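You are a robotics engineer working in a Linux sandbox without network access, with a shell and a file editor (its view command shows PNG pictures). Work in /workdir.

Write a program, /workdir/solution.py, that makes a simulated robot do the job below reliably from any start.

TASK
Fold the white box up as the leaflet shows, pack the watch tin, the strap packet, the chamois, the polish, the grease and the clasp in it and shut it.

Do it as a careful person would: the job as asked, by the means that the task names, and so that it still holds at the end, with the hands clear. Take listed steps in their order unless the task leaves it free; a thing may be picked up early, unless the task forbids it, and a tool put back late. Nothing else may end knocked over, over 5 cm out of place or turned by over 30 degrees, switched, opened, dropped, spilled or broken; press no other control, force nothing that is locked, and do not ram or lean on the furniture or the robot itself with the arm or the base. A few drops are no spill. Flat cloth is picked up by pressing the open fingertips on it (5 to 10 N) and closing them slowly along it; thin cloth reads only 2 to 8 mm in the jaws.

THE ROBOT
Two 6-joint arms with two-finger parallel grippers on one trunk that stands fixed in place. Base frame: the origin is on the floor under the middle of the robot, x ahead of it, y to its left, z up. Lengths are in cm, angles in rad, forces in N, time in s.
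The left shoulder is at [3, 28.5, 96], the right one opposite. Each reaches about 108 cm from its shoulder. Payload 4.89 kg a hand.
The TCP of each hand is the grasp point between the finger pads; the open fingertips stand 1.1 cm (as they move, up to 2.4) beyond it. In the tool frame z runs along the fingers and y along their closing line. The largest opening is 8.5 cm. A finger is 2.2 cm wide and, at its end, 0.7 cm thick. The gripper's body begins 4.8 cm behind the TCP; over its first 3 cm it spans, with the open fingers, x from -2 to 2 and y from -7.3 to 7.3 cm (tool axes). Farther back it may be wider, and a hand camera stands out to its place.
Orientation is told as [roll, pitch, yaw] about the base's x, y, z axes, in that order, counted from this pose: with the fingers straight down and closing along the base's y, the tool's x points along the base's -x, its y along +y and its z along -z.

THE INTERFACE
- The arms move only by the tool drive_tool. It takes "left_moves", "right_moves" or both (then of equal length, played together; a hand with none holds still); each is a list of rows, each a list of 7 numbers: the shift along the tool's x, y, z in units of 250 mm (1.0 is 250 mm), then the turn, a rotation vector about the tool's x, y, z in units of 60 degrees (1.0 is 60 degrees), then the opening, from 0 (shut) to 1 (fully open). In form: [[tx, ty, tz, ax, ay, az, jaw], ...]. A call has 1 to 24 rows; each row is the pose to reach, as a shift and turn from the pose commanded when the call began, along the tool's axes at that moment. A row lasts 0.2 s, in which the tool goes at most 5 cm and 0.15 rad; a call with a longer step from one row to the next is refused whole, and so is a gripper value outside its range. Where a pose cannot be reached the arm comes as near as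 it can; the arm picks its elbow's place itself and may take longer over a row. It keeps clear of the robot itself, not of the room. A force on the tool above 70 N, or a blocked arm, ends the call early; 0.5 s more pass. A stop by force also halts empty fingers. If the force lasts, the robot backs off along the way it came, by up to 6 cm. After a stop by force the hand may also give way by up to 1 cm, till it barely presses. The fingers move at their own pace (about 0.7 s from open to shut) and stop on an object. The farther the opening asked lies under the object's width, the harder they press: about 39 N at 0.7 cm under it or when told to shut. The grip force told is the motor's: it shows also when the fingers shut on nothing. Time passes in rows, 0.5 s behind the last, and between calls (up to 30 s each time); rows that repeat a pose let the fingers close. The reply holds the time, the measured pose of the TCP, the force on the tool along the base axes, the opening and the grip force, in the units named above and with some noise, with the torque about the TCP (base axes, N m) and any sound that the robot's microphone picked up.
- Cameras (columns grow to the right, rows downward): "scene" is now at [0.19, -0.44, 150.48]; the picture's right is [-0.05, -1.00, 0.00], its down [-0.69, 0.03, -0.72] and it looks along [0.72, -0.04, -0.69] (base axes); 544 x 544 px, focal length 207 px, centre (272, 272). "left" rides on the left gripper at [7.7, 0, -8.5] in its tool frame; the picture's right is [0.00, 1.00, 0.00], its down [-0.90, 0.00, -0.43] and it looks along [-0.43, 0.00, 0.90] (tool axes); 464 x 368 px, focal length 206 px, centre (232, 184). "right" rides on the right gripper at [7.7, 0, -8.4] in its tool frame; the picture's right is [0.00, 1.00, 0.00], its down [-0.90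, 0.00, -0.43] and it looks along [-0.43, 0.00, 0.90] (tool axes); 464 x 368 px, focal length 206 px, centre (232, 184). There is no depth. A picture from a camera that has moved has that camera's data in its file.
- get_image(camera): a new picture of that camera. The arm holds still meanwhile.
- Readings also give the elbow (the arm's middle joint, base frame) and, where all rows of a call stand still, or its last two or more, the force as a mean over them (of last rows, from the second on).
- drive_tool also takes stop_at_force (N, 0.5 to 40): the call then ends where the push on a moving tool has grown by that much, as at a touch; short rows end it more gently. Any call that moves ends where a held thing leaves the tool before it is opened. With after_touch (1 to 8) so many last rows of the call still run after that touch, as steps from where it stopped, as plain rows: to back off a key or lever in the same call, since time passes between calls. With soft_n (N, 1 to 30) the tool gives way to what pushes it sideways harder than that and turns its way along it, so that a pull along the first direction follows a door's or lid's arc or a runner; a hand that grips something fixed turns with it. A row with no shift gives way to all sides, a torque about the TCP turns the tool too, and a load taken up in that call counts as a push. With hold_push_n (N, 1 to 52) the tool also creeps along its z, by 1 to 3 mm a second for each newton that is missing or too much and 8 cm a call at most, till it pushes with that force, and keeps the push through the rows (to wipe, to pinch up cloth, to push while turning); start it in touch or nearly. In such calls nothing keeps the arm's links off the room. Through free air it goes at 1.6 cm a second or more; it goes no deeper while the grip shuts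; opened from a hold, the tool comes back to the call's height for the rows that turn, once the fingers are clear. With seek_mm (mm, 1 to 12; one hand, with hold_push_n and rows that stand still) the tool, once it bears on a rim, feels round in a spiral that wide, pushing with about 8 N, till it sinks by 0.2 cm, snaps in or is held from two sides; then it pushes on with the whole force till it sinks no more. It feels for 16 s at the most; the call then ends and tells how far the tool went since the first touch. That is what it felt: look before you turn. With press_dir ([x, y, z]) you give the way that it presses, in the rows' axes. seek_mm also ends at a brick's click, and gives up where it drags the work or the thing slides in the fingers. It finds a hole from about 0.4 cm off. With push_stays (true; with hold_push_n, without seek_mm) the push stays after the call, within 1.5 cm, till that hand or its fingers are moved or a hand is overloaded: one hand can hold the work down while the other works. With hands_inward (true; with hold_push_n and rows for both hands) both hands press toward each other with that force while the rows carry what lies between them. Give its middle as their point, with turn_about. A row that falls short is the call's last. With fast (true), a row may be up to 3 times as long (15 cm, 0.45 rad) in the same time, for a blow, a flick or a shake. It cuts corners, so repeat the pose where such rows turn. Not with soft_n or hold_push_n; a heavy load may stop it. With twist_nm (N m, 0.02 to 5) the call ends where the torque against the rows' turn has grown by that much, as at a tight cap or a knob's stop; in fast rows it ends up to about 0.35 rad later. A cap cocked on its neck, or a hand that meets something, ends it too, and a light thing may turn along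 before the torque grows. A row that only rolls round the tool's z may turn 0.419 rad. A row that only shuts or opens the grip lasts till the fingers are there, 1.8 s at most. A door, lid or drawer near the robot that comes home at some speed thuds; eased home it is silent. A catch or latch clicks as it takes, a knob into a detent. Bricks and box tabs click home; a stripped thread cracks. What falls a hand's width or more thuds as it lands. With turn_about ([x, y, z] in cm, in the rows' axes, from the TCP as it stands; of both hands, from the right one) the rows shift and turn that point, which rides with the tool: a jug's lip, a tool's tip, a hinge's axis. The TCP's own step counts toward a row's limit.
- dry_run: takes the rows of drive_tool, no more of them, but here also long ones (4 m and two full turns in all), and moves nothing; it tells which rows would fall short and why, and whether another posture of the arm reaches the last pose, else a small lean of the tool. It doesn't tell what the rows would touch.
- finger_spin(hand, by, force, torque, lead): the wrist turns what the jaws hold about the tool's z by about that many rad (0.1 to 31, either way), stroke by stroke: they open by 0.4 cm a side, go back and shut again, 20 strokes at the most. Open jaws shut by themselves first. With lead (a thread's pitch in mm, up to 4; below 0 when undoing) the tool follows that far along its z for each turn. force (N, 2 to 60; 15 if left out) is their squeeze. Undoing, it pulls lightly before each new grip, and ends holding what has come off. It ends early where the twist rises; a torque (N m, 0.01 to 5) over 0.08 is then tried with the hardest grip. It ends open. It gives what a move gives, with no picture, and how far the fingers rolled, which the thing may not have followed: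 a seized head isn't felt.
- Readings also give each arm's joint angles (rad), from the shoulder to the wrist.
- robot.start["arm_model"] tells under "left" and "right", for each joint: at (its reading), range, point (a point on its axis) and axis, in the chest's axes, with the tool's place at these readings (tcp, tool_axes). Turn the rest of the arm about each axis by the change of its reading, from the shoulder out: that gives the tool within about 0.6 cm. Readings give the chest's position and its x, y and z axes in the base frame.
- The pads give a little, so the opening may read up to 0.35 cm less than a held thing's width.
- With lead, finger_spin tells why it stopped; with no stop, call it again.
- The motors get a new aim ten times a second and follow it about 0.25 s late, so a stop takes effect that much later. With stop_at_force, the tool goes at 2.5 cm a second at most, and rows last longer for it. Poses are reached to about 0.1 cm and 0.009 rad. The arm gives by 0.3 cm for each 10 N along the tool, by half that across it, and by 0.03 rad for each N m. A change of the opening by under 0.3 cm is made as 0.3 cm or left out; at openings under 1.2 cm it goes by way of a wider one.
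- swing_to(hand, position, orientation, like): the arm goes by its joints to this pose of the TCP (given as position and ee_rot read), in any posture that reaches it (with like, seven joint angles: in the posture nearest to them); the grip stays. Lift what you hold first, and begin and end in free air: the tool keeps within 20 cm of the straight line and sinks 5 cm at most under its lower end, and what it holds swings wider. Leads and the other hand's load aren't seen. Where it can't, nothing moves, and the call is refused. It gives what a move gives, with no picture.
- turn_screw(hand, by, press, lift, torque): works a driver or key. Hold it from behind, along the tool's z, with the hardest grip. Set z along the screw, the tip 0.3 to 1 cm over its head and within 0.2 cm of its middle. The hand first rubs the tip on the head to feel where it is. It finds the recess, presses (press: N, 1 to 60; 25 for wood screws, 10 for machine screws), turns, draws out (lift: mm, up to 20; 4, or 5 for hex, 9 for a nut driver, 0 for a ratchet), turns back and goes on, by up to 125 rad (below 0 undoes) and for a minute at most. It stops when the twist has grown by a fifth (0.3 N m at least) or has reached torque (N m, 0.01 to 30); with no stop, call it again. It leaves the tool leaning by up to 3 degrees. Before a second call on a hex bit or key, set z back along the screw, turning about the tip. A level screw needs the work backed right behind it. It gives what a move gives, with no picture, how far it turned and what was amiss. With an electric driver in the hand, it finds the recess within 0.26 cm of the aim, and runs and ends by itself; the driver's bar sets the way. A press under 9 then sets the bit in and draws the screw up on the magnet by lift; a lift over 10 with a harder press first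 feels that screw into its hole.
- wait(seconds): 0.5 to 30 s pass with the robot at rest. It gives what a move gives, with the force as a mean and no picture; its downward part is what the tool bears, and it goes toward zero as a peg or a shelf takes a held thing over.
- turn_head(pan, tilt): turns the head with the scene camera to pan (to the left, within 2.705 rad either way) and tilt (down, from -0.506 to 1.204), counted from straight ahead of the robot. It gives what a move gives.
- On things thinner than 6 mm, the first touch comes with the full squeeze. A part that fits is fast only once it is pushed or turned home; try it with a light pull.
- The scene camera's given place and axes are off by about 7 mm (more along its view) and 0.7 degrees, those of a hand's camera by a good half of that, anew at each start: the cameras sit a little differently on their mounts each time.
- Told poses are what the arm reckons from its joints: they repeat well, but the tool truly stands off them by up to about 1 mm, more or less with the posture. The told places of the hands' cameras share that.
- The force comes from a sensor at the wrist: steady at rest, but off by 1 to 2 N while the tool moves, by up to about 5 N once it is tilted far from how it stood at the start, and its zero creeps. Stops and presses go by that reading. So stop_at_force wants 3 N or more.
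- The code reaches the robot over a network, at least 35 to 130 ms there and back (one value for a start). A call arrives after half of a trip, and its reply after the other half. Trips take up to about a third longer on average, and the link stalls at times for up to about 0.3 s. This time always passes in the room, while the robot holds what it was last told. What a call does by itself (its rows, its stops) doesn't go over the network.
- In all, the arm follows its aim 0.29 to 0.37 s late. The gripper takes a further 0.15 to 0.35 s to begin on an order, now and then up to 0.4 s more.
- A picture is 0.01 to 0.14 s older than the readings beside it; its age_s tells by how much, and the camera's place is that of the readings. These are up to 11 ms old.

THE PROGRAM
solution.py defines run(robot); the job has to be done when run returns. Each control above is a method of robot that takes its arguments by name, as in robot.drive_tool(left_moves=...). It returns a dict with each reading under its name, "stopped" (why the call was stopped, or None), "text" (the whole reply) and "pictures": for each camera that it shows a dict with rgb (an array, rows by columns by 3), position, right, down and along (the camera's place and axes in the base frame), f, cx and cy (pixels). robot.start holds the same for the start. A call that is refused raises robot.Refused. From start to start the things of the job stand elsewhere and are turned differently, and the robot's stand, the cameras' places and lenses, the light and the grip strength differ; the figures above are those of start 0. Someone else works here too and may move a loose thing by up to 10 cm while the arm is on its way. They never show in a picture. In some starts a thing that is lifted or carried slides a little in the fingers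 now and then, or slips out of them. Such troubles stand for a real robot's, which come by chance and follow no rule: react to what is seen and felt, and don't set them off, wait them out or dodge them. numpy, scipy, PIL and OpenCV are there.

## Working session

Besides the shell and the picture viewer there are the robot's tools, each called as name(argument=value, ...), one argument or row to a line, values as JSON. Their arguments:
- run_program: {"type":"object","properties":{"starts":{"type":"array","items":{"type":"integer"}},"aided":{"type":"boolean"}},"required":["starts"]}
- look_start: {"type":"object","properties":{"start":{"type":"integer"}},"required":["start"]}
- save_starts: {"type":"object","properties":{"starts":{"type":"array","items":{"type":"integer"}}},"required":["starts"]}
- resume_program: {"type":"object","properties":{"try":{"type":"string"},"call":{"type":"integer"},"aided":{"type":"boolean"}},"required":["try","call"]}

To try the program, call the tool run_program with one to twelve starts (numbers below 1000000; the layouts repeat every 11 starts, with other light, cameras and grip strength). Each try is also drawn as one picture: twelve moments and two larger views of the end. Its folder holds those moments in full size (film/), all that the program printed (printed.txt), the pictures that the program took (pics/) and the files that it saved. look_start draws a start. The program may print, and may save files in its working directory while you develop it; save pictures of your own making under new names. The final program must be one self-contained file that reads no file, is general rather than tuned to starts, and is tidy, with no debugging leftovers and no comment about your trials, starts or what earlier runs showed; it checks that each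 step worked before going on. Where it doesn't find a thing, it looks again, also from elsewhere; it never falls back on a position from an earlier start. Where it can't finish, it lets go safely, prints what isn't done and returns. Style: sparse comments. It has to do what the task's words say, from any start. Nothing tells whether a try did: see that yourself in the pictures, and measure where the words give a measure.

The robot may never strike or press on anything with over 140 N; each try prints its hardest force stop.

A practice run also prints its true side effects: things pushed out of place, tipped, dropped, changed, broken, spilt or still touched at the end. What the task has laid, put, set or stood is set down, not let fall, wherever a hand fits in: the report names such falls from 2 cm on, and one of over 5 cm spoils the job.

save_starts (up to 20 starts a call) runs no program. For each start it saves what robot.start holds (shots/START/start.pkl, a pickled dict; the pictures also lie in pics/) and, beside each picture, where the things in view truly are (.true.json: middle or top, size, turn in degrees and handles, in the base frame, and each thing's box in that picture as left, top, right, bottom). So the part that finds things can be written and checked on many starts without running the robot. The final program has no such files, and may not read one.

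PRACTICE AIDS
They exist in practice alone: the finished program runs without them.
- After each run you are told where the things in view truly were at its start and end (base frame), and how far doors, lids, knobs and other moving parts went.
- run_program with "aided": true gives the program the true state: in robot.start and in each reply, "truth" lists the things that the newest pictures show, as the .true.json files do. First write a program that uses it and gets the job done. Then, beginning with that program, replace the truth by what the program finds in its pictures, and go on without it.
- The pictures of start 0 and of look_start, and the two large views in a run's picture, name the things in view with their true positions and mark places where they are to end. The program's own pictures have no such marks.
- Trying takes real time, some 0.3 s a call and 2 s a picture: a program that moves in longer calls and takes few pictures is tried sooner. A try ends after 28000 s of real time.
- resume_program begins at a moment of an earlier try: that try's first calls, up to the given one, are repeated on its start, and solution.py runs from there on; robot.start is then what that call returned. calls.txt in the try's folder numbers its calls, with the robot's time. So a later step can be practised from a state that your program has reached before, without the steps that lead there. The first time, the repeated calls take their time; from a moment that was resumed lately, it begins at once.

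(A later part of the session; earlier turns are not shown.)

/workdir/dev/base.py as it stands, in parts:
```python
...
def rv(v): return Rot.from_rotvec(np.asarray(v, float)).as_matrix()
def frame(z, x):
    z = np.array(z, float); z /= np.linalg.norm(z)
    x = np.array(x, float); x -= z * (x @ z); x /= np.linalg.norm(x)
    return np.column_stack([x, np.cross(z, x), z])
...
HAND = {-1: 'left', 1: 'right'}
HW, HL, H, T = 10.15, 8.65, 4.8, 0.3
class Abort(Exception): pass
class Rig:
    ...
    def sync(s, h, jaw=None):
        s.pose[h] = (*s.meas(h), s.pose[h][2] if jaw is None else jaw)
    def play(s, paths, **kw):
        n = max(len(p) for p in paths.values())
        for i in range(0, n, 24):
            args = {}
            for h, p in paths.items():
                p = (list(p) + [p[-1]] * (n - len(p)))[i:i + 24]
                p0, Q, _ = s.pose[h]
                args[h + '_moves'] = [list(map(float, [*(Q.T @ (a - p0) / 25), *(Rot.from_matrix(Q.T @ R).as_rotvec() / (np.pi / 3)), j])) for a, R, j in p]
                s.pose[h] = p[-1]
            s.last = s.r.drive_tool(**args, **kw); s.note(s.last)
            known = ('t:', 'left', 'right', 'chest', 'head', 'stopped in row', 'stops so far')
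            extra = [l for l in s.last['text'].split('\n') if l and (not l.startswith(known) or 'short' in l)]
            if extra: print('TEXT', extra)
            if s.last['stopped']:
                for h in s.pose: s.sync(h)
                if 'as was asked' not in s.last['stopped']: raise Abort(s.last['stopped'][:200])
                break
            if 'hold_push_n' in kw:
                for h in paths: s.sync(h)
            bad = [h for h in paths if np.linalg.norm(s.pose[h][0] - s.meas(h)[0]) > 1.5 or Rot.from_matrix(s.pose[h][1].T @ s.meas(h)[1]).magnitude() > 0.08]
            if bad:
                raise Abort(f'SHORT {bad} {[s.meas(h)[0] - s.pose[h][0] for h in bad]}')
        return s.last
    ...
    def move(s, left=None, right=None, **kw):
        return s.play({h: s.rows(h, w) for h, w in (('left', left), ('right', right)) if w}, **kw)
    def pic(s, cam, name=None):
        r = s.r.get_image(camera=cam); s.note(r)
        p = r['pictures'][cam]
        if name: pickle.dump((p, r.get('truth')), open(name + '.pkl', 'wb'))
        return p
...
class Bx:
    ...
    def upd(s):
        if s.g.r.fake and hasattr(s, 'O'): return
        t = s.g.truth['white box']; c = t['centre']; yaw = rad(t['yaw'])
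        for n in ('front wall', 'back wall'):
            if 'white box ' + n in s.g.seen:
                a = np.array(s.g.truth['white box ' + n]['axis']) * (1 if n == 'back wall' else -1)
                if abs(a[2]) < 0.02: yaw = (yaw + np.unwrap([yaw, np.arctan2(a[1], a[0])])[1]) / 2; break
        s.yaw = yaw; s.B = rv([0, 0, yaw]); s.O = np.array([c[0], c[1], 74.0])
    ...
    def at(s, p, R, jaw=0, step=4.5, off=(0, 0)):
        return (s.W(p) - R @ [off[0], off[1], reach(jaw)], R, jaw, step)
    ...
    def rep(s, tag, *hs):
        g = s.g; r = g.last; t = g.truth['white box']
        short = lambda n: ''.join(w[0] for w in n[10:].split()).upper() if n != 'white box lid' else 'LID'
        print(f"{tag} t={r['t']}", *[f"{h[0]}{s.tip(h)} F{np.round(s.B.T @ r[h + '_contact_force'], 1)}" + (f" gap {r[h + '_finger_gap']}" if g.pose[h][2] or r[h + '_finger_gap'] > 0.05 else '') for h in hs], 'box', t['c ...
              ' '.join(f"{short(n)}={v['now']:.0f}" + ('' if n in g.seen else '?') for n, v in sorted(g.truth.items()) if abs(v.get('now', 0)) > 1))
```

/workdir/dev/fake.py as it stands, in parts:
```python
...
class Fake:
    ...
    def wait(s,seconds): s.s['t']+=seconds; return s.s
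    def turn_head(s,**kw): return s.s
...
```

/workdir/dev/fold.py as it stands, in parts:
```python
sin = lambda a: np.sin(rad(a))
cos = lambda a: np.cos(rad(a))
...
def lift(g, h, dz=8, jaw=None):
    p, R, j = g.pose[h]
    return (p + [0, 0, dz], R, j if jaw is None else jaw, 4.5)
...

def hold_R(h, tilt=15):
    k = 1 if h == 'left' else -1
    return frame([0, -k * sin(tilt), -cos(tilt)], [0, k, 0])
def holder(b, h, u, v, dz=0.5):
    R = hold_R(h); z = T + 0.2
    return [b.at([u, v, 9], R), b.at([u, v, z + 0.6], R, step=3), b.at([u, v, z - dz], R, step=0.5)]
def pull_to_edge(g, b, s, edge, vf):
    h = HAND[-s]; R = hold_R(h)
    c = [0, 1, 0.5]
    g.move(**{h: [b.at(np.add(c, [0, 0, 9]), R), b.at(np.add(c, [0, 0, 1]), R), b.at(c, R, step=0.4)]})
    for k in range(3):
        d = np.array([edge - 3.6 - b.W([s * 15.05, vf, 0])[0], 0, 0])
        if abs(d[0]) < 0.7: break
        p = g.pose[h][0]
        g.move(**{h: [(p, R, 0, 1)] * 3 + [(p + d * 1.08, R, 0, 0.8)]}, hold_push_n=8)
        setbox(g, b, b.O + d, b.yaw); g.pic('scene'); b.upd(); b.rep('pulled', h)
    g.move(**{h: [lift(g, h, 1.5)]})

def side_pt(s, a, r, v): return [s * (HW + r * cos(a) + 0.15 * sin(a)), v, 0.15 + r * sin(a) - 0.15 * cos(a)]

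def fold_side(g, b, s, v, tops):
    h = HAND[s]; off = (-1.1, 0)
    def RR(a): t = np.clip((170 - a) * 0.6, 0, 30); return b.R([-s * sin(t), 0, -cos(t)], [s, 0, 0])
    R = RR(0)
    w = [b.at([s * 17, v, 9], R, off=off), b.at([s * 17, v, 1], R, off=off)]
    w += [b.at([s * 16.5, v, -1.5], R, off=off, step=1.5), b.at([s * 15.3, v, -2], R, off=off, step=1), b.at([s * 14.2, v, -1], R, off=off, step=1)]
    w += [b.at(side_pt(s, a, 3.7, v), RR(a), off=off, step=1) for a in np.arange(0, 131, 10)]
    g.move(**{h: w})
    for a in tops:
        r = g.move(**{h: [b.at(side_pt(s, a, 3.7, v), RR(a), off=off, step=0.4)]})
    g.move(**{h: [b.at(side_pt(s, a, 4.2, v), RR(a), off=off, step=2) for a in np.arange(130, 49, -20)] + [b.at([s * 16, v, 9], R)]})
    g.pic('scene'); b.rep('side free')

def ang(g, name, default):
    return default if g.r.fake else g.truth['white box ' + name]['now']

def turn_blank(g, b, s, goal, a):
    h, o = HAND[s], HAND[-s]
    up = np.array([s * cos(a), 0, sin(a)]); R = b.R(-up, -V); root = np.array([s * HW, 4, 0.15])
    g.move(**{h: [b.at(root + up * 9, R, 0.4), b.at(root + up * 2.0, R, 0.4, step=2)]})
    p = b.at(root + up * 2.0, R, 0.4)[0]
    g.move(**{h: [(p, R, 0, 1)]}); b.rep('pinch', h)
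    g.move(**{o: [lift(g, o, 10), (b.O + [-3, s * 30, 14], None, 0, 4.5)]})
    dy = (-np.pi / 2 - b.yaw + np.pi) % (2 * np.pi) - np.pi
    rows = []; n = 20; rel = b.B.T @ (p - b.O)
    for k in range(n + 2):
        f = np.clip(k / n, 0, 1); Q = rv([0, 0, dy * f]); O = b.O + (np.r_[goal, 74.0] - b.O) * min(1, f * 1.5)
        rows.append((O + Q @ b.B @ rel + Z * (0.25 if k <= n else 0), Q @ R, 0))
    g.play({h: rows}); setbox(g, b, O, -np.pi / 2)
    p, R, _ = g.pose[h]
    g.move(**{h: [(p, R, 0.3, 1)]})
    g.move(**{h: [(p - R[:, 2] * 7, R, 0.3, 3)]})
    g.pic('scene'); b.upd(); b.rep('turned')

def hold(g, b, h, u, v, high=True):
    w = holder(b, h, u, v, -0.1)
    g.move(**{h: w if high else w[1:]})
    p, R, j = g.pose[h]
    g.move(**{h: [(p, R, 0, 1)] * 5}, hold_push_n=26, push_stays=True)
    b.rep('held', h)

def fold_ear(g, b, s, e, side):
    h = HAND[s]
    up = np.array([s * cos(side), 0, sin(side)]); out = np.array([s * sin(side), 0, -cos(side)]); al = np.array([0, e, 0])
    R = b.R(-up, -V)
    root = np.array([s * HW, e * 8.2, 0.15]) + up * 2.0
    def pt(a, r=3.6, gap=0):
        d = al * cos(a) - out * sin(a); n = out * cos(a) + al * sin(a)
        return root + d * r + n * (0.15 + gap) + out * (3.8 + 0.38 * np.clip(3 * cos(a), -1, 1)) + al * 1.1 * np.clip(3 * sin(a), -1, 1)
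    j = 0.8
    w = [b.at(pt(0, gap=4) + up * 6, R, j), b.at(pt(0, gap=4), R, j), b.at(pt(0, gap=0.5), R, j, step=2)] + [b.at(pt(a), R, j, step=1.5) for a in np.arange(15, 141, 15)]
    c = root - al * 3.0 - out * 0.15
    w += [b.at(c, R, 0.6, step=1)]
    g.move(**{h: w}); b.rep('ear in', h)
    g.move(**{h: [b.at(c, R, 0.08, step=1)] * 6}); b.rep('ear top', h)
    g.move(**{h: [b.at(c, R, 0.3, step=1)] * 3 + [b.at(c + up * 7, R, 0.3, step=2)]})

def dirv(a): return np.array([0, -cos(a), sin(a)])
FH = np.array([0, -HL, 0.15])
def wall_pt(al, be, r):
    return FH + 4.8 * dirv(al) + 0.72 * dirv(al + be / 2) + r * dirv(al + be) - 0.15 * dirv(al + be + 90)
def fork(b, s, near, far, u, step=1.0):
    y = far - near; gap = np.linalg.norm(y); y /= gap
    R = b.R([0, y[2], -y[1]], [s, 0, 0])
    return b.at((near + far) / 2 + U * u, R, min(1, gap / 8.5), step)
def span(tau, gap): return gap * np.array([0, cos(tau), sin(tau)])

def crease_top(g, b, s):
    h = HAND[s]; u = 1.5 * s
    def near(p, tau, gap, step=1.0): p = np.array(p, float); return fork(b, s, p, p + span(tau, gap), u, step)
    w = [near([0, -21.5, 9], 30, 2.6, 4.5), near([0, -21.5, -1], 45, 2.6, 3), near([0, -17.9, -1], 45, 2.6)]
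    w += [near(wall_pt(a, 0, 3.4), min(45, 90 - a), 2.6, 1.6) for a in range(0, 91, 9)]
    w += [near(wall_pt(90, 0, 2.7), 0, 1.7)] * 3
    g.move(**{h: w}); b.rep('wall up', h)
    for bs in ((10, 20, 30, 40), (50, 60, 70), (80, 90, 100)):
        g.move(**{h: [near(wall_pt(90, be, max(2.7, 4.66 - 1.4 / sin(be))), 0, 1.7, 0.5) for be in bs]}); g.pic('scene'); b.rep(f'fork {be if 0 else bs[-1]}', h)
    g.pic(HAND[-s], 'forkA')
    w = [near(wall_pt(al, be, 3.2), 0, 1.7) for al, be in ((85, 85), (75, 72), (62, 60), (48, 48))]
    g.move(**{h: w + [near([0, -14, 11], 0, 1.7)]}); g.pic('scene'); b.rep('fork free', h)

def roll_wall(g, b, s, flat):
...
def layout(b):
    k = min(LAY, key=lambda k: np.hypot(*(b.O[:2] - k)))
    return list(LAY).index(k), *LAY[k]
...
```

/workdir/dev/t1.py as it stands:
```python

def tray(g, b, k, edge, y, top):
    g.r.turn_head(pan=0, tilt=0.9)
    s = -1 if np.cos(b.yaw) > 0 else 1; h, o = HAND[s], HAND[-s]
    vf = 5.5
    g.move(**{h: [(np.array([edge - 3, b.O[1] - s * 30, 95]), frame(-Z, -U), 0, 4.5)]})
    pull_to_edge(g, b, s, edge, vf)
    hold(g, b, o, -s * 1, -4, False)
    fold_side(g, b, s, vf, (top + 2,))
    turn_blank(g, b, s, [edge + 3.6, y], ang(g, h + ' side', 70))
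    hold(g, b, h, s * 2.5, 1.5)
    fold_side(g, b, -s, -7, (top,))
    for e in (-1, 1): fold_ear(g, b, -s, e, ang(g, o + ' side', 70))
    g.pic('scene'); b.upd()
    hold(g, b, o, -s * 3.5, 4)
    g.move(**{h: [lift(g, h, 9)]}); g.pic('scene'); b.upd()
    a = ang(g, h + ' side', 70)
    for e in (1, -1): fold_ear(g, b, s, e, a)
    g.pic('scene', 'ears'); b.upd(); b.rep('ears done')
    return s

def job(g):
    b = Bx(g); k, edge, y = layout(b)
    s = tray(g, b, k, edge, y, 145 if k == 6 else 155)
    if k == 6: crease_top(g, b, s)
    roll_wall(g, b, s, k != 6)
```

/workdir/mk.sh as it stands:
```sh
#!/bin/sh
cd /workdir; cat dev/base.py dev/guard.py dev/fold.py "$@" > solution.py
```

run_program(
  starts=[6,1],
  aided=true,
)

```text
start 6: the program ran to its end; ended at 78 s after 34 calls; force stops 1, the hardest at 70 N; side effects: post box is still touched; picture: runs/015_start6/film.png
truly, at the start (base frame, cm): white box middle [79.2, -5.7, 74.1], turned -6.0 degrees; watch tin middle [74.2, -40.2, 75.1], turned -82.0 degrees; white box inside top [79.2, -5.5, 74.3], turned -6.0 degrees; strap packet middle [96.9, -36.1, 74.9], turned -95.0 degrees; chamois middle [81.0, 47.2, 74.8], turned 127.0 degrees; polish middle [73.4, -31.4, 74.9], turned 178.0 degrees; grease middle [87.7, 30.2, 74.9], turned 180.0 degrees; clasp middle [69.9, 29.9, 74.8], turned -81.0 degrees; white box left front ear middle [65.5, -15.5, 74.1], turned to -0.0 degrees (shut 90.0, open 0.0); white box inner wall middle [77.4, -22.1, 74.1], turned to -0.0 degrees (shut 90.0, open 0.0); white box wall top middle [77.7, -19.4, 74.1], turned to -0.0 degrees (shut 90.0, open 0.0); white box front wall middle [78.0, -16.7, 74.1], turned to -0.0 degrees (shut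 90.0, open 0.0); white box left side middle [66.7, -4.3, 74.1], turned to 0.0 degrees (shut 90.0, open 0.0); white box left lid wing middle [70.0, 17.4, 74.1], turned to 0.0 degrees (shut 90.0, open 0.0); white box left back ear middle [67.9, 6.7, 74.1], turned to 0.0 degrees (shut 90.0, open 0.0); white box lid middle [81.5, 15.8, 74.1], turned to 0.0 degrees (shut 90.0, open 0.0)
truly, at the end (base frame, cm): white box middle [63.1, -2.2, 74.1], turned -91.0 degrees; watch tin middle [74.2, -40.2, 75.1], turned -82.0 degrees; white box inside top [63.3, -2.2, 74.3], turned -91.0 degrees; chamois middle [81.0, 47.2, 74.8], turned 127.0 degrees; polish middle [73.4, -31.5, 74.9], turned 178.0 degrees; grease middle [87.7, 30.2, 74.9], turned 180.0 degrees; clasp middle [68.3, 30.8, 74.8], turned -109.0 degrees; white box left side middle [63.2, 8.8, 76.4], turned to 69.2 degrees (shut 90.0, open 0.0); white box right back ear middle [74.0, -13.8, 76.2], turned to -10.0 degrees (shut 90.0, open 0.0); white box back wall middle [74.2, -2.3, 74.1], turned to 0.0 degrees (shut 90.0, open 0.0); white box left back ear middle [74.2, 8.7, 76.4], turned to -1.0 degrees (shut 90.0, open 0.0); white box right lid wing middle [85.0, -14.0, 74.2], turned to 0.2 degrees (shut 90.0, open 0.0); white box front wall middle [52.1, -2.1, 74.1], turned to -0.0 degrees (shut 90.0, open 0.0); white box right side middle [63.0, -13.3, 76.4], turned to 67.1 degrees (shut 90.0, open 0.0); white box right front ear middle [54.9, -10.5, 77.5], turned to 92.5 degrees (shut 90.0, open 0.0); white box left front ear middle [52.0, 8.9, 76.4], turned to -1.0 degrees (shut 90.0, open 0.0)
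truly, parts that move: white box left front ear turns from 90 (shut) to 0 (open) degrees: -0 at the start, -3.2 to -0 on the way, -1 at the end; white box inner wall turns from 90 (shut) to 0 (open) degrees: -0 at the start, -0 to -0 on the way, -0 at the end; white box wall top turns from 90 (shut) to 0 (open) degrees: -0 at the start, -0 to -0 on the way, -0 at the end; white box front wall turns from 90 (shut) to 0 (open) degrees: -0 at the start, -0 to -0 on the way, -0 at the end; white box left side turns from 90 (shut) to 0 (open) degrees: 0 at the start, 0 to 136.4 on the way, 69.2 at the end; white box left lid wing turns from 90 (shut) to 0 (open) degrees: 0 at the start, 0 to 0 on the way, 0 at the end; white box left back ear turns from 90 (shut) to 0 (open) degrees: 0 at the start, -3.2 to 0 on the way, -1 at the end; white box lid turns from 90 (shut) to 0 (open) degrees: 0 at the start, 0 to 0 on the way, 0 at the end
pulled t=11.2 r[-2.11  0.51  0.5 ] F[4.2 0.5 9.7] box [71.3, -5.5, 74.1] -11.0  
pulled t=13.2 r[-2.61  0.27  0.52] F[2.7 1.8 6. ] box [69.4, -5.5, 74.1] -13.0  
held t=17.2 r[ 0.84 -3.93  0.47] F[-7.1 -6.1 24.7] box [69.5, -5.6, 74.1] -13.0  
side free t=28.9 box [69.7, -5.6, 74.1] -14.0  LS=70
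pinch t=34.4 l[-10.58   4.01   2.02] F[6.6 0.5 0.6] gap 0.32 box [69.7, -5.5, 74.1] -14.0  LS=68
turned t=45.9 box [62.9, -2.1, 74.2] -90.0  LS=69
held t=51.6 l[-2.41  1.57  0.46] F[-6.5 -6.5 24.4] box [62.9, -2.2, 74.1] -90.0  LS=69
side free t=63.1 box [63.1, -2.1, 74.1] -91.0  LS=69 RFE=-10 RS=77
ear in t=70.9 r[10.27 -5.21  0.84] F[-1.1 -0.7  0. ] gap 5.17 box [63.1, -2.1, 74.1] -91.0  LS=69 RFE=149 RS=75
ear top t=72.8 r[10.13 -5.15  0.92] F[-3.1  0.7  0.6] gap 0.88 box [63.1, -2.2, 74.1] -91.0  LS=69 RFE=172 RS=76
ABORT stopped in row 9 (right hand): the force on the tool passed its limit at 70 N (the readings are from after the stop); the commanded pose is now the measured one

start 1: the program ran to its end; ended at 137 s after 63 calls; force stops 0; side effects: post box is still touched; post box front is still touched; post box inner is still touched; picture: runs/015_start1/film.png
truly, at the start (base frame, cm): white box middle [79.3, -3.1, 74.1], turned -17.0 degrees; watch tin middle [102.9, -35.8, 75.1], turned 122.0 degrees; white box inside top [79.4, -2.9, 74.3], turned -17.0 degrees; strap packet middle [63.5, -35.0, 74.9], turned -87.0 degrees; chamois middle [91.0, 44.4, 74.8], turned -1.0 degrees; polish middle [84.2, -29.7, 74.9], turned -79.0 degrees; grease middle [97.3, 32.4, 74.9], turned -74.0 degrees; clasp middle [81.0, 41.1, 74.8], turned 172.0 degrees; white box left lid wing middle [74.6, 21.2, 74.1], turned to 0.0 degrees (shut 90.0, open 0.0); white box left front ear middle [64.1, -10.2, 74.1], turned to -0.0 degrees (shut 90.0, open 0.0); white box inner wall middle [74.5, -18.9, 74.1], turned to -0.0 degrees (shut 90.0, open 0.0); white box left back ear middle [70.5, 11.1, 74.1], turned to 0.0 degrees (shut 90.0,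 open 0.0); white box wall top middle [75.3, -16.3, 74.1], turned to -0.0 degrees (shut 90.0, open 0.0); white box front wall middle [76.1, -13.7, 74.1], turned to -0.0 degrees (shut 90.0, open 0.0); white box lid middle [85.6, 17.6, 74.1], turned to 0.0 degrees (shut 90.0, open 0.0); white box lid flap middle [88.5, 27.3, 74.1], turned to 0.0 degrees (shut 90.0, open 0.0)
truly, at the end (base frame, cm): white box middle [63.5, -4.2, 74.1], turned -91.0 degrees; watch tin middle [102.9, -35.8, 75.1], turned 122.0 degrees; white box inside top [63.7, -4.2, 74.3], turned -91.0 degrees; strap packet middle [63.5, -35.0, 74.9], turned -87.0 degrees; chamois middle [91.0, 44.4, 74.8], turned -1.0 degrees; grease middle [97.3, 32.4, 74.9], turned -74.0 degrees; clasp middle [81.0, 41.1, 74.8], turned 172.0 degrees; white box wall top middle [56.0, -4.1, 78.5], turned to 136.3 degrees (shut 90.0, open 0.0); white box front wall middle [55.3, -4.1, 76.5], turned to 101.8 degrees (shut 90.0, open 0.0); white box inner wall middle [57.6, -4.1, 76.4], turned to -5.7 degrees (shut 90.0, open 0.0); white box right back ear middle [71.6, -13.4, 77.6], turned to 92.1 degrees (shut 90.0, open 0.0); white box right side middle [63.3, -15.6, 76.2], turned to 58.8 degrees (shut 90.0, open 0.0); white box back wall middle [74.6, -4.4, 74.2], turned to -0.0 degrees (shut 90.0, open 0.0); white box left front ear middle [58.2, 6.8, 76.5], turned to 168.8 degrees (shut 90.0, open 0.0); white box right front ear middle [57.9, -15.0, 76.5], turned to 169.2 degrees (shut 90.0, open 0.0); white box left side middle [63.7, 7.2, 76.2], turned to 57.4 degrees (shut 90.0, open 0.0)
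truly, parts that move: white box left lid wing turns from 90 (shut) to 0 (open) degrees: 0 at the start, 0 to 0 on the way, 0 at the end; white box left front ear turns from 90 (shut) to 0 (open) degrees: -0 at the start, -14.9 to 172 on the way, 168.8 at the end; white box inner wall turns from 90 (shut) to 0 (open) degrees: -0 at the start, -5.7 to 12.2 on the way, -5.7 at the end; white box left back ear turns from 90 (shut) to 0 (open) degrees: 0 at the start, -14.9 to 172 on the way, 95.3 at the end; white box wall top turns from 90 (shut) to 0 (open) degrees: -0 at the start, -0 to 136.3 on the way, 136.3 at the end; white box front wall turns from 90 (shut) to 0 (open) degrees: -0 at the start, -0 to 112.5 on the way, 101.8 at the end; white box lid turns from 90 (shut) to 0 (open) degrees: 0 at the start, 0 to 0 on the way, 0 at the end; white box lid flap turns from 90 (shut) to 0 (open) degrees: 0 at the start, 0 to 0 on the way, 0 at the end
9.9 box [67.9, -2.9, 74.1] -25.0  LBE=-4 LFE=-4 LS=73
pinch t=35.6 l[-10.43   3.99   2.05] F[ 6.4 -1.3  0.2] gap 0.32 box [67.8, -2.9, 74.1] -24.0  LBE=-4 LFE=-4 LS=72
turned t=46.7 box [63.1, -4.0, 74.2] -90.0  LBE=-4 LFE=-4 LS=72
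held t=52.5 l[-2.43  1.52  0.49] F[-6.2 -7.1 24.1] box [63.2, -4.1, 74.1] -90.0  LBE=-4 LFE=-4 LS=72
side free t=63.2 box [63.4, -4.0, 74.1] -91.0  LBE=-4 LFE=-4 LS=72 RFE=-30 RS=80
ear in t=70.4 r[10.08 -5.29  0.91] F[-0.4 -1.2 -0.2] gap 5.15 box [63.3, -4.0, 74.1] -91.0  LBE=-4 LFE=-4 LS=72 RFE=148 RS=80
ear top t=72.3 r[10.04 -5.26  0.91] F[-2.5 -1.   0.3] gap 0.88 box [63.3, -4.1, 74.1] -91.0  LBE=-4 LFE=-4 LS=72 RFE=172 RS=80
ear in t=79.9 r[10.13  5.1   0.9 ] F[-0.6  0.7  0.8] gap 5.12 box [63.3, -4.2, 74.1] -91.0  LBE=-4 LFE=-4 LS=72 RFE=93 RS=78
ear top t=81.8 r[10.28  5.11  0.88] F[2.6 0.7 0. ] gap 0.96 box [63.3, -4.2, 74.1] -91.0  LBE=-4 LFE=-4 LS=72 RFE=93 RS=80
held t=90.9 r[3.32 4.   0.47] F[ 1.2 -6.9 25.4] box [63.3, -4.2, 74.1] -91.0  LBE=-4 LFE=-4 LS=72 RBE=92 RFE=93 RS=72
ear in t=100.0 l[-10.3    5.26   0.8 ] F[1.2 2.6 2.1] gap 5.12 box [63.4, -4.2, 74.1] -91.0  LBE=150 LFE=-4 LS=71 RBE=92 RFE=93 RS=72
ear top t=102.0 l[-10.12   5.27   0.78] F[6.  0.6 0.9] gap 0.88 box [63.4, -4.2, 74.1] -91.0  LBE=172 LFE=-4 LS=71 RBE=92 RFE=93 RS=72
ear in t=110.5 l[-10.43  -5.26   0.74] F[-0.3 -2.8 -1.1] gap 5.12 box [63.5, -4.2, 74.1] -91.0  LBE=95 LFE=150 LS=71 RBE=92 RFE=93 RS=72
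ear top t=112.4 l[-10.19  -5.04   0.86] F[5.7 1.2 0.6] gap 0.88 box [63.5, -4.1, 74.1] -91.0  LBE=95 LFE=172 LS=71 RBE=92 RFE=93 RS=72
ears done t=115.3 box [63.5, -4.1, 74.1] -91.0  LBE=95 LFE=95 LS=64 RBE=92 RFE=93 RS=72
roll 60 t=125.6 l[-1.33 -8.46  4.77] F[-1.2  0.3  8.1] gap 7.15 box [63.6, -4.2, 74.1] -91.0  FW=105 IW=12 LBE=95? LFE=137 LS=64? RBE=92 RFE=150 RS=69 WT=24
roll 90 t=128.2 l[-1.33 -6.79  3.7 ] F[-1.4 -1.2  9.3] gap 4.64 box [63.6, -4.2, 74.1] -91.0  FW=110 IW=10 LBE=95? LFE=155 LS=64? RBE=92 RFE=155 RS=62 WT=60
roll 120 t=130.7 l[-1.31 -6.77  2.68] F[-1.3  1.6  7.5] gap 3.92 box [63.6, -4.2, 74.1] -91.0  FW=112 IW=9 LBE=95? LFE=172 LS=58 RBE=92 RFE=172 RS=58 WT=101
roll 150 t=132.9 l[-1.29 -6.65  2.56] F[-3.2 11.7 27.3] gap 3.01 box [63.6, -4.2, 74.1] -91.0  FW=111 IW=2 LBE=95? LFE=171 LS=57 RBE=92 RFE=171 RS=58 WT=116
roll 170 t=135.6 l[-1.27 -7.06  2.64] F[-4.8  9.  41.1] gap 2.21 box [63.5, -4.2, 74.1] -91.0  FW=103 IW=-5 LBE=95? LFE=169 LS=57 RBE=92 RFE=170 RS=59 WT=134
ABORT SHORT ['left'] [array([ 1.01, -0.25,  1.63])]
```

```bash
cd /workdir; python3 - <<'E'
s=open('dev/fold.py').read()
a=s.index('def fold_side'); b=s.index('def ang(')
s=s[:a]+'''def off_card(g, h, dz=9):
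    g.move(**{h: [lift(g, h, dz)]}); g.sync(h)

def fold_side(g, b, s, v, mode):
    h = HAND[s]; off = (-1.1, 0)
    def RR(a): t = np.clip((140 - a) * 0.6, 0, 30); return b.R([-s * sin(t), 0, -cos(t)], [s, 0, 0])
    def vv(a): return np.interp(a, [50, 120], [v, 1.0])
    R = RR(0)
    w = [b.at([s * 17, v, 9], R, off=off), b.at([s * 17, v, 1], R, off=off)]
    w += [b.at([s * 16.5, v, -1.5], R, off=off, step=1.5), b.at([s * 15.3, v, -2], R, off=off, step=1), b.at([s * 14.2, v, -1], R, off=off, step=1)]
    w += [b.at(side_pt(s, a, np.interp(a, [100, 140], [3.7, 4.4]), vv(a)), RR(a), off=off, step=1.2) for a in np.arange(0, 141, 10)]
    g.move(**{h: w}); b.rep('side top', h)
    if mode == 'dwell':
        g.wait(30); b.rep('dwelt', h)
    else:
        R = RR(140)
        for u, z in ((6.2, 2.2), (5.8, 1.2), (5.7, 0.6), (5.7, 0.1)):
            g.move(**{h: [b.at([s * u, 1, z], R, step=0.4)]}); b.rep('flat', h)
    g.move(**{h: [b.at([s * 6.3, 1, 3.2], RR(140), step=1)] + [b.at(side_pt(s, a, 4.4, 1), RR(140), off=off, step=1.5) for a in np.arange(120, 69, -25)] + [b.at([s * 13.5, 1, 9], RR(140))]})
    g.pic('scene'); b.rep('side free')

'''+s[b:]
s=s.replace("    g.move(**{h: [lift(g, h, 1.5)]})","    off_card(g, h, 2)")
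s=s.replace("g.move(**{o: [lift(g, o, 10), (b.O + [-3, s * 30, 14], None, 0, 4.5)]})","g.move(**{o: [lift(g, o, 10), (b.O + [-3, s * 30, 14], None, 0, 4.5)]}); g.sync(o)")
s=s.replace("g.move(**{h: [b.at(c, R, 0.08, step=1)] * 6}); b.rep('ear top', h)","g.move(**{h: [b.at(c, R, 0.16, step=1)] * 4}); b.rep('ear top', h)")
s=s.replace("g.move(**{h: w}); b.rep('ear in', h)","g.move(**{h: w})")
s=s.replace("w = [b.at(pt(0, gap=4) + up * 6, R, j), b.at(pt(0, gap=4), R, j), b.at(pt(0, gap=0.5), R, j, step=2)] + [b.at(pt(a), R, j, step=1.5) for a in np.arange(15, 141, 15)]",
 "w = [b.at(pt(a0, gap=1.5) + up * 7, R, j), b.at(pt(a0, gap=1.5), R, j)] + [b.at(pt(a), R, j, step=1.5) for a in np.linspace(a0, 140, 13)]")
s=s.replace("def fold_ear(g, b, s, e, side):","def fold_ear(g, b, s, e, side, a0=-50):")
open('dev/fold.py','w').write(s)
s=open('dev/t1.py').read()
s=s.replace("(top + 2,)","top").replace("(top,)","'flat'").replace("145 if k == 6 else 155","'dwell' if k == 6 else 'flat'")
s=s.replace("g.move(**{h: [lift(g, h, 9)]}); g.pic","off_card(g, h); g.pic")
s=s.replace("    if k == 6: crease_top(g, b, s)\n    roll_wall(g, b, s, k != 6)","    roll_wall(g, b, s, True)")
s=s.replace("    turn_blank(","    if top == 'dwell': raise Abort('enough')\n    turn_blank(")
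open('dev/t1.py','w').write(s)
E
./mk.sh dev/t1.py; python3 dev/fake.py 1 6 9 2 2>&1 | cut -c1-200 | grep  "^==\|guard\|ABORT\|Error\|^t "
```

```text
== start 1
t 135.2 calls 54
== start 6
ABORT enough
t 53.1 calls 9
== start 9
guard: clearance 1.4 row 6 [73.47 -5.71 83.31  1.9 ] [68.5  -7.11 84.25  1.9 ]
guard: clearance -0.3 row 4 [73.47 -5.71 83.31  1.9 ] [70.6  -6.46 85.22  1.9 ]
guard: clearance -1.0 row 2 [73.47 -5.71 83.31  1.9 ] [70.98 -6.59 84.22  1.9 ]
guard: clearance -1.2 row 1 [73.47 -5.71 83.31  1.9 ] [71.07 -6.62 83.62  1.9 ]
guard: clearance -1.2 row 0 [73.47 -5.71 83.31  1.9 ] [71.07 -6.62 83.37  1.9 ]
guard: clearance -1.1 row 0 [73.47 -5.71 83.31  1.9 ] [70.93 -6.57 83.9   1.9 ]
t 135.0 calls 54
== start 2
guard: clearance -1.8 row 5 [ 62.58 -12.67  99.65   4.  ] [ 65.74 -18.21  99.76   4.2 ]
guard: clearance -0.7 row 4 [ 70.8  -11.12  83.36   1.9 ] [ 73.85 -11.55  83.31   1.9 ]
guard: clearance -1.5 row 2 [ 71.81 -12.03  84.22   1.9 ] [ 73.85 -11.55  83.31   1.9 ]
guard: clearance -1.8 row 1 [ 71.89 -11.98  83.62   1.9 ] [ 73.85 -11.55  83.31   1.9 ]
guard: clearance -1.8 row 0 [ 71.89 -11.98  83.37   1.9 ] [ 73.85 -11.55  83.31   1.9 ]
guard: clearance -1.8 row 11 [ 63.05 -12.4   99.16   4.  ] [ 65.74 -18.21  99.76   4.2 ]
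guard: clearance -1.2 row 0 [ 62.44 -12.12  99.1    4.  ] [ 65.74 -18.21  99.76   4.2 ]
t 136.4 calls 54
```

run_program(
  starts=[6,1],
  aided=true,
)

```text
start 6: the program ran to its end; ended at 59 s after 15 calls; force stops 0; side effects: post box is still touched; picture: runs/016_start6/film.png
truly, at the start (base frame, cm): white box middle [79.2, -5.7, 74.1], turned -6.0 degrees; watch tin middle [74.2, -40.2, 75.1], turned -82.0 degrees; white box inside top [79.2, -5.5, 74.3], turned -6.0 degrees; strap packet middle [96.9, -36.1, 74.9], turned -95.0 degrees; chamois middle [81.0, 47.2, 74.8], turned 127.0 degrees; polish middle [73.4, -31.4, 74.9], turned 178.0 degrees; grease middle [87.7, 30.2, 74.9], turned 180.0 degrees; clasp middle [69.9, 29.9, 74.8], turned -81.0 degrees; white box left front ear middle [65.5, -15.5, 74.1], turned to -0.0 degrees (shut 90.0, open 0.0); white box inner wall middle [77.4, -22.1, 74.1], turned to -0.0 degrees (shut 90.0, open 0.0); white box wall top middle [77.7, -19.4, 74.1], turned to -0.0 degrees (shut 90.0, open 0.0); white box front wall middle [78.0, -16.7, 74.1], turned to -0.0 degrees (shut 90.0, open 0.0); white box left side middle [66.7, -4.3, 74.1], turned to 0.0 degrees (shut 90.0, open 0.0); white box left lid wing middle [70.0, 17.4, 74.1], turned to 0.0 degrees (shut 90.0, open 0.0); white box left back ear middle [67.9, 6.7, 74.1], turned to 0.0 degrees (shut 90.0, open 0.0); white box lid middle [81.5, 15.8, 74.1], turned to 0.0 degrees (shut 90.0, open 0.0)
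truly, at the end (base frame, cm): white box middle [69.8, -5.3, 74.1], turned -14.0 degrees; watch tin middle [74.2, -40.2, 75.1], turned -82.0 degrees; white box inside top [69.9, -5.2, 74.3], turned -14.0 degrees; chamois middle [81.0, 47.2, 74.8], turned 127.0 degrees; polish middle [73.4, -31.4, 74.9], turned 178.0 degrees; grease middle [87.7, 30.2, 74.9], turned 180.0 degrees; clasp middle [68.2, 30.9, 74.8], turned -110.0 degrees; white box front wall middle [67.1, -16.1, 74.2], turned to 0.0 degrees (shut 90.0, open 0.0); white box left side middle [59.0, -2.6, 76.3], turned to 64.3 degrees (shut 90.0, open 0.0); white box wall top middle [66.5, -18.7, 74.2], turned to -0.0 degrees (shut 90.0, open 0.0); white box inner wall middle [65.8, -21.3, 74.2], turned to -0.0 degrees (shut 90.0, open 0.0); white box right side middle [82.0, -8.4, 74.2], turned to 0.0 degrees (shut 90.0, open 0.0); white box right front ear middle [79.3, -19.3, 74.2], turned to 0.0 degrees (shut 90.0, open 0.0); white box left front ear middle [56.2, -13.5, 76.3], turned to -0.8 degrees (shut 90.0, open 0.0); white box left back ear middle [61.7, 8.1, 76.3], turned to -0.8 degrees (shut 90.0, open 0.0); white box back wall middle [72.6, 5.4, 74.2], turned to 0.1 degrees (shut 90.0, open 0.0)
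truly, parts that move: white box left front ear turns from 90 (shut) to 0 (open) degrees: -0 at the start, -1.3 to -0 on the way, -0.8 at the end; white box inner wall turns from 90 (shut) to 0 (open) degrees: -0 at the start, -0 to -0 on the way, -0 at the end; white box wall top turns from 90 (shut) to 0 (open) degrees: -0 at the start, -0 to -0 on the way, -0 at the end; white box front wall turns from 90 (shut) to 0 (open) degrees: -0 at the start, -0 to -0 on the way, 0 at the end; white box left side turns from 90 (shut) to 0 (open) degrees: 0 at the start, 0 to 135 on the way, 64.3 at the end; white box left lid wing turns from 90 (shut) to 0 (open) degrees: 0 at the start, 0 to 0 on the way, 0 at the end; white box left back ear turns from 90 (shut) to 0 (open) degrees: 0 at the start, -1.3 to 0 on the way, -0.8 at the end; white box lid turns from 90 (shut) to 0 (open) degrees: 0 at the start, 0 to 0 on the way, 0 at the end
pulled t=11.2 r[-2.13  0.48  0.53] F[3.3 0.6 9.8] box [71.3, -5.5, 74.1] -12.0  
pulled t=13.4 r[-2.64  0.33  0.52] F[3.7 1.6 6.9] box [69.4, -5.5, 74.1] -13.0  
held t=17.4 r[ 1.02 -3.85  0.45] F[-6.5 -7.3 26.6] box [69.4, -5.4, 74.1] -13.0  
side top t=24.6 l[-8.15  0.96  3.16] F[-5.5 -0.5  2.6] box [69.6, -5.4, 74.1] -14.0  LS=135
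dwelt t=55.2 l[-8.1   1.01  3.17] F[-3.8  0.4  1.9] box [69.7, -5.3, 74.1] -14.0  LBE=-1 LFE=-1 LS=135
side free t=58.8 box [69.8, -5.3, 74.1] -14.0  LS=64
ABORT enough

start 1: the program ran to its end; ended at 30 s after 16 calls; force stops 0; side effects: post box is still touched; post box left side is still touched; picture: runs/016_start1/film.png
truly, at the start (base frame, cm): white box middle [79.3, -3.1, 74.1], turned -17.0 degrees; watch tin middle [102.9, -35.8, 75.1], turned 122.0 degrees; white box inside top [79.4, -2.9, 74.3], turned -17.0 degrees; strap packet middle [63.5, -35.0, 74.9], turned -87.0 degrees; chamois middle [91.0, 44.4, 74.8], turned -1.0 degrees; polish middle [84.2, -29.7, 74.9], turned -79.0 degrees; grease middle [97.3, 32.4, 74.9], turned -74.0 degrees; clasp middle [81.0, 41.1, 74.8], turned 172.0 degrees; white box left lid wing middle [74.6, 21.2, 74.1], turned to 0.0 degrees (shut 90.0, open 0.0); white box left front ear middle [64.1, -10.2, 74.1], turned to -0.0 degrees (shut 90.0, open 0.0); white box inner wall middle [74.5, -18.9, 74.1], turned to -0.0 degrees (shut 90.0, open 0.0); white box left back ear middle [70.5, 11.1, 74.1], turned to 0.0 degrees (shut 90.0, open 0.0); white box wall top middle [75.3, -16.3, 74.1], turned to -0.0 degrees (shut 90.0, open 0.0); white box front wall middle [76.1, -13.7, 74.1], turned to -0.0 degrees (shut 90.0, open 0.0); white box lid middle [85.6, 17.6, 74.1], turned to 0.0 degrees (shut 90.0, open 0.0); white box lid flap middle [88.5, 27.3, 74.1], turned to 0.0 degrees (shut 90.0, open 0.0)
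truly, at the end (base frame, cm): white box middle [68.2, -2.9, 74.1], turned -25.0 degrees; watch tin middle [102.9, -35.8, 75.1], turned 122.0 degrees; white box inside top [68.3, -2.8, 74.3], turned -25.0 degrees; strap packet middle [63.5, -35.0, 74.9], turned -87.0 degrees; chamois middle [91.0, 44.4, 74.8], turned -1.0 degrees; grease middle [97.3, 32.4, 74.9], turned -74.0 degrees; clasp middle [81.0, 41.1, 74.8], turned 172.0 degrees; white box left side middle [61.1, 0.4, 74.9], turned to 162.3 degrees (shut 90.0, open 0.0); white box front wall middle [63.5, -12.9, 74.2], turned to 0.0 degrees (shut 90.0, open 0.0); white box left back ear middle [64.1, 8.8, 77.4], turned to -78.8 degrees (shut 90.0, open 0.0); white box left front ear middle [56.5, -7.2, 77.6], turned to -78.8 degrees (shut 90.0, open 0.0); white box wall top middle [62.3, -15.4, 74.2], turned to 0.0 degrees (shut 90.0, open 0.0); white box inner wall middle [61.1, -17.8, 74.2], turned to -0.0 degrees (shut 90.0, open 0.0); white box right side middle [79.5, -8.3, 74.2], turned to 0.0 degrees (shut 90.0, open 0.0); white box back wall middle [72.9, 7.1, 74.1], turned to 0.0 degrees (shut 90.0, open 0.0); white box right front ear middle [74.7, -18.4, 74.2], turned to 0.0 degrees (shut 90.0, open 0.0)
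truly, parts that move: white box left lid wing turns from 90 (shut) to 0 (open) degrees: 0 at the start, 0 to 0 on the way, 0 at the end; white box left front ear turns from 90 (shut) to 0 (open) degrees: -0 at the start, -78.9 to -0 on the way, -78.8 at the end; white box inner wall turns from 90 (shut) to 0 (open) degrees: -0 at the start, -0 to -0 on the way, -0 at the end; white box left back ear turns from 90 (shut) to 0 (open) degrees: 0 at the start, -78.9 to 0 on the way, -78.8 at the end; white box wall top turns from 90 (shut) to 0 (open) degrees: -0 at the start, -0 to -0 on the way, 0 at the end; white box front wall turns from 90 (shut) to 0 (open) degrees: -0 at the start, -0 to -0 on the way, 0 at the end; white box lid turns from 90 (shut) to 0 (open) degrees: 0 at the start, 0 to 0 on the way, 0 at the end; white box lid flap turns from 90 (shut) to 0 (open) degrees: 0 at the start, 0 to 0 on the way, 0 at the end
pulled t=11.6 r[-2.17 -0.01  0.5 ] F[3.1 1.8 8. ] box [69.9, -2.9, 74.1] -22.0  
pulled t=13.8 r[-2.66 -0.28  0.52] F[2.5 0.1 7.9] box [67.6, -2.9, 74.2] -23.0  
held t=17.8 r[ 1.   -3.93  0.47] F[-3.1 -7.2 23.8] box [67.6, -2.8, 74.1] -23.0  
side top t=24.9 l[-8.19  1.01  3.14] F[-7.4  0.8  2.3] box [67.7, -2.8, 74.1] -24.0  LBE=-4 LFE=-4 LS=137
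flat t=26.6 l[-6.78  1.07  2.56] F[-18.3   3.3  11. ] box [68.2, -2.9, 74.1] -25.0  LBE=-36 LFE=-36 LS=150
flat t=28.0 l[-5.9   1.    1.82] F[-6.7  2.  12. ] box [68.2, -2.9, 74.1] -25.0  LBE=-76 LFE=-76 LS=160
flat t=29.1 l[-5.84  0.97  1.7 ] F[-13.1   0.6  24.5] box [68.2, -2.9, 74.1] -25.0  LBE=-79 LFE=-79 LS=162
ABORT SHORT ['left'] [array([-0.13,  0.03,  1.55])]
```

```bash
cd /workdir; python3 - <<'E'
s=open('dev/fold.py').read()
a=s.index('def fold_side'); b=s.index('def ang(')
s=s[:a]+'''def fold_side(g, b, s, v, top=172):
    h = HAND[s]; off = (-1.1, 0)
    def at(a, step):
        t = np.clip((150 - a) * 0.6, 0, 30); R = b.R([-s * sin(t), 0, -cos(t)], [s, 0, 0])
        return b.at(side_pt(s, a, np.interp(a, [60, 110], [3.7, 4.2]), np.interp(a, [50, 120], [v, 1.5])), R, off=off, step=step)
    R = at(0, 1)[1]
    w = [b.at([s * 17, v, 9], R, off=off), b.at([s * 17, v, 1], R, off=off)]
    w += [b.at([s * 16.5, v, -1.5], R, off=off, step=1.5), b.at([s * 15.3, v, -2], R, off=off, step=1), b.at([s * 14.2, v, -1], R, off=off, step=1)]
    w += [at(a, 1.4) for a in np.arange(0, 131, 10)] + [at(a, 1) for a in np.linspace(135, top, 7)]
    g.move(**{h: w}); b.rep('side top', h)
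    g.move(**{h: [at(a, 1.4) for a in (160, 150, 140, 130, 120, 110, 100, 93, 86, 79, 72, 60)] + [b.at([s * 14.5, 1.5, 9], R)]})
    g.pic('scene'); b.rep('side free')

'''+s[b:]
a=s.index('def fold_ear'); b=s.index('def dirv')
s=s[:a]+'''def fold_ear(g, b, s, e, gap, a0=-50):
    h = HAND[s]
    out = U * s; al = V * e
    R = b.R(-Z, -V)
    root = np.array([s * (HW + 0.3), e * 8.2, 2.0])
    def pt(a, r=3.6, gap=0):
        d = al * cos(a) - out * sin(a); n = out * cos(a) + al * sin(a)
        return root + d * r + n * (0.15 + gap) + out * (3.8 + 0.38 * np.clip(3 * cos(a), -1, 1)) + al * 1.1 * np.clip(3 * sin(a), -1, 1)
    j = 0.8
    w = [b.at(pt(a0, gap=1.5) + Z * 7, R, j), b.at(pt(a0, gap=1.5), R, j)] + [b.at(pt(a), R, j, step=1.8) for a in np.linspace(a0, 135, 12)]
    c = np.array([s * (HW + 0.15 - gap / 2), e * 5.2, 2.0])
    w += [b.at(c + out * 0.5, R, 0.62, step=1)] + [b.at(c, R, gap / 8.5, step=1)] * 4
    g.move(**{h: w}); b.rep('ear top', h)
    c2 = c + out * 0.3
    g.move(**{h: [b.at(c2, R, 0.45, step=1)] * 2 + [b.at(c2 + Z * 7, R, 0.45, step=2)]})

'''+s[b:]
a=s.index('def crease_top'); b=s.index('LAY = ')
s=s[:a]+'''def crease_top(g, b, s, u=2.5):
    h = HAND[s]; u = u * s
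    def near(p, tau, gap, step=1.0): p = np.array(p, float); return fork(b, s, p, p + span(tau, gap), u, step)
    def snug(al, be, r, gap, lead=0, step=1.0):
        return near(wall_pt(al, be, r) - dirv(al + be + 90) * (gap - 0.3) / 2, 90 - al - be - lead, gap, step)
    w = [near([0, -21.5, 9], 30, 2.6, 4.5), near([0, -21.5, -1], 45, 2.6, 3), near([0, -17.9, -1], 45, 2.6)]
    w += [near(wall_pt(a, 0, 3.4), 45, 2.6, 1.6) for a in range(0, 46, 9)]
    w += [near(wall_pt(a, 0, r), 90 - a, gp, 1.6) for a, r, gp in ((52, 2.6, 2), (60, 1.8, 1.4), (68, 1.3, 1.3), (76, 1.3, 1.3), (84, 1.3, 1.3))]
    w += [snug(86, 0, 1.3, 0.7)] * 4
    g.move(**{h: w}); b.rep('wall up', h)
    g.move(**{h: [snug(al, be, 1.3, 0.7, 5, 0.6) for al, be in ((80, 15), (72, 30), (65, 45), (60, 58))]}); g.pic('scene'); b.rep('fork 58', h)
    g.move(**{h: [snug(al, be, 1.3, 0.7, 5, 0.6) for al, be in ((55, 70), (50, 85), (45, 100))]}); g.pic('scene'); b.rep('fork 100', h)
    g.move(**{h: [snug(al, be, 1.3, 0.7, 0, 0.6) for al, be in ((45, 85), (45, 65), (45, 50))] + [snug(45, 50, 1.3, 2.5)] * 2 + [snug(45, 50, 7, 2.5, 0, 2)]}); g.pic('scene'); b.rep('fork free', h)

def roll_wall(g, b, s, u=2.5):
    h = HAND[s]; u = u * s
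    def pair(al, be, back=0.0, r=3.5, tau=None, step=0.4, off=0):
        P = wall_pt(al, be, r) - dirv(al + be + 90) * (0.38 + off)
        k = min(3.2, P[2] - 0.15 - max(0, 160 - be) * 0.015)
        N = FH + k * dirv(al) - dirv(al + 90) * (0.53 + back) if tau is None else P - span(tau, 6.0)
        d = (P - N) / np.linalg.norm(P - N) * 0.38
        return fork(b, s, N + d, P - d, u, step)
    p, R, j, _ = pair(40, 45, tau=45, off=1.5)
    w = [(p + Z * 5, R, j, 3), (p, R, j, 2)] + [pair(al, be, tau=45, step=0.8) for al, be in ((45, 50), (55, 62), (65, 75))]
    g.move(**{h: w}); g.pic('scene'); b.rep('roll 65/75', h)
    for st in (((70, 90), (72, 104)), ((80, 98), (89, 90)), ((90, 100), (90, 110), (90, 120)), ((90, 135), (90, 150)), ((90, 160), (90, 170))):
        w = [pair(al, be) for al, be in st]
        g.move(**{h: w + w[-1:] * 2}); g.pic('scene'); b.rep(f'roll {st[-1]}', h)
        if st[-1][1] in (90, 150): g.pic(HAND[-s], f'roll{st[-1][1]}')
    R = b.R(-Z, [s, 0, 0])
    g.move(**{h: [b.at([u, -8.29, 1.0], R, 0.16, 0.3)] * 3}); b.rep('pre', h)
    g.move(**{h: [(g.pose[h][0], R, 0.0, 0.3)] * 5}); b.rep('pinch', h)
    g.move(**{h: [(g.pose[h][0], R, 0.3, 0.3)] * 4 + [lift(g, h, 8, 0.3)]}); g.pic('scene'); b.rep('let go', h)
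    g.pic(h, 'done1'); g.pic(HAND[-s], 'done2')

'''+s[b:]
s=s.replace('''def hold_R(h, tilt=15):
    k = 1 if h == 'left' else -1
    return frame([0, -k * sin(tilt), -cos(tilt)], [0, k, 0])
def holder(b, h, u, v, dz=0.5):
    R = hold_R(h); z = T + 0.2''','''def hold_R(h, tilt=15, turn=0):
    k = 1 if h == 'left' else -1
    return rv([0, 0, turn]) @ frame([0, -k * sin(tilt), -cos(tilt)], [0, k, 0])
def holder(b, h, u, v, dz=0.5):
    R = hold_R(h, turn=(b.yaw + np.pi / 4) % (np.pi / 2) - np.pi / 4); z = T + 0.2''')
open('dev/fold.py','w').write(s)
s=open('dev/base.py').read()
s=s.replace("> 1.5 or Rot","> 2.0 or Rot")
open('dev/base.py','w').write(s)
E
cat > dev/t1.py <<'E'

def tray(g, b, k, edge, y):
    g.r.turn_head(pan=0, tilt=0.9)
    s = -1 if np.cos(b.yaw) > 0 else 1; h, o = HAND[s], HAND[-s]
    vf = 5.5
    g.move(**{h: [(np.array([edge - 3, b.O[1] - s * 30, 95]), frame(-Z, -U), 0, 4.5)]})
    pull_to_edge(g, b, s, edge, vf)
    hold(g, b, o, -s * 4, -5, False)
    fold_side(g, b, s, vf)
    turn_blank(g, b, s, [edge + 3.6, y], 85)
    hold(g, b, h, s * 2.5, 1.5)
    fold_side(g, b, -s, -7)
    for e in (1, -1): fold_ear(g, b, -s, e, 1.2 if e > 0 else 2.2)
    g.pic('scene'); b.upd()
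    hold(g, b, o, -s * 5, 3)
    off_card(g, h); g.pic('scene'); b.upd()
    for e in (1, -1): fold_ear(g, b, s, e, 1.2 if e > 0 else 2.2)
    g.pic('scene', 'ears'); b.upd(); b.rep('ears done')
    return s

def job(g):
    b = Bx(g); k, edge, y = layout(b)
    s = tray(g, b, k, edge, y)
    crease_top(g, b, s)
    roll_wall(g, b, s)
E
./mk.sh dev/t1.py; python3 dev/fake.py 1 6 9 2 2>&1 | cut -c1-200 | grep  "^==\|guard\|ABORT\|Error\|^t "
```

```text
== start 1
t 136.5 calls 49
== start 6
t 136.5 calls 49
== start 9
t 136.5 calls 49
== start 2
guard: clearance 0.9 row 8 [ 44.43 -18.33 107.67   4.  ] [ 39.36 -20.15 117.52   6.3 ]
guard: clearance 0.6 row 13 [ 68.26  -8.68 101.5    4.2 ] [ 72.44 -16.61 101.52   4.2 ]
guard: clearance 0.6 row 0 [ 68.05  -8.8  102.35   4.2 ] [ 72.44 -16.61 101.52   4.2 ]
guard: clearance 1.2 row 11 [ 66.74 -15.66  95.41   3.  ] [ 72.44 -16.61 101.52   4.2 ]
t 137.9 calls 49
```

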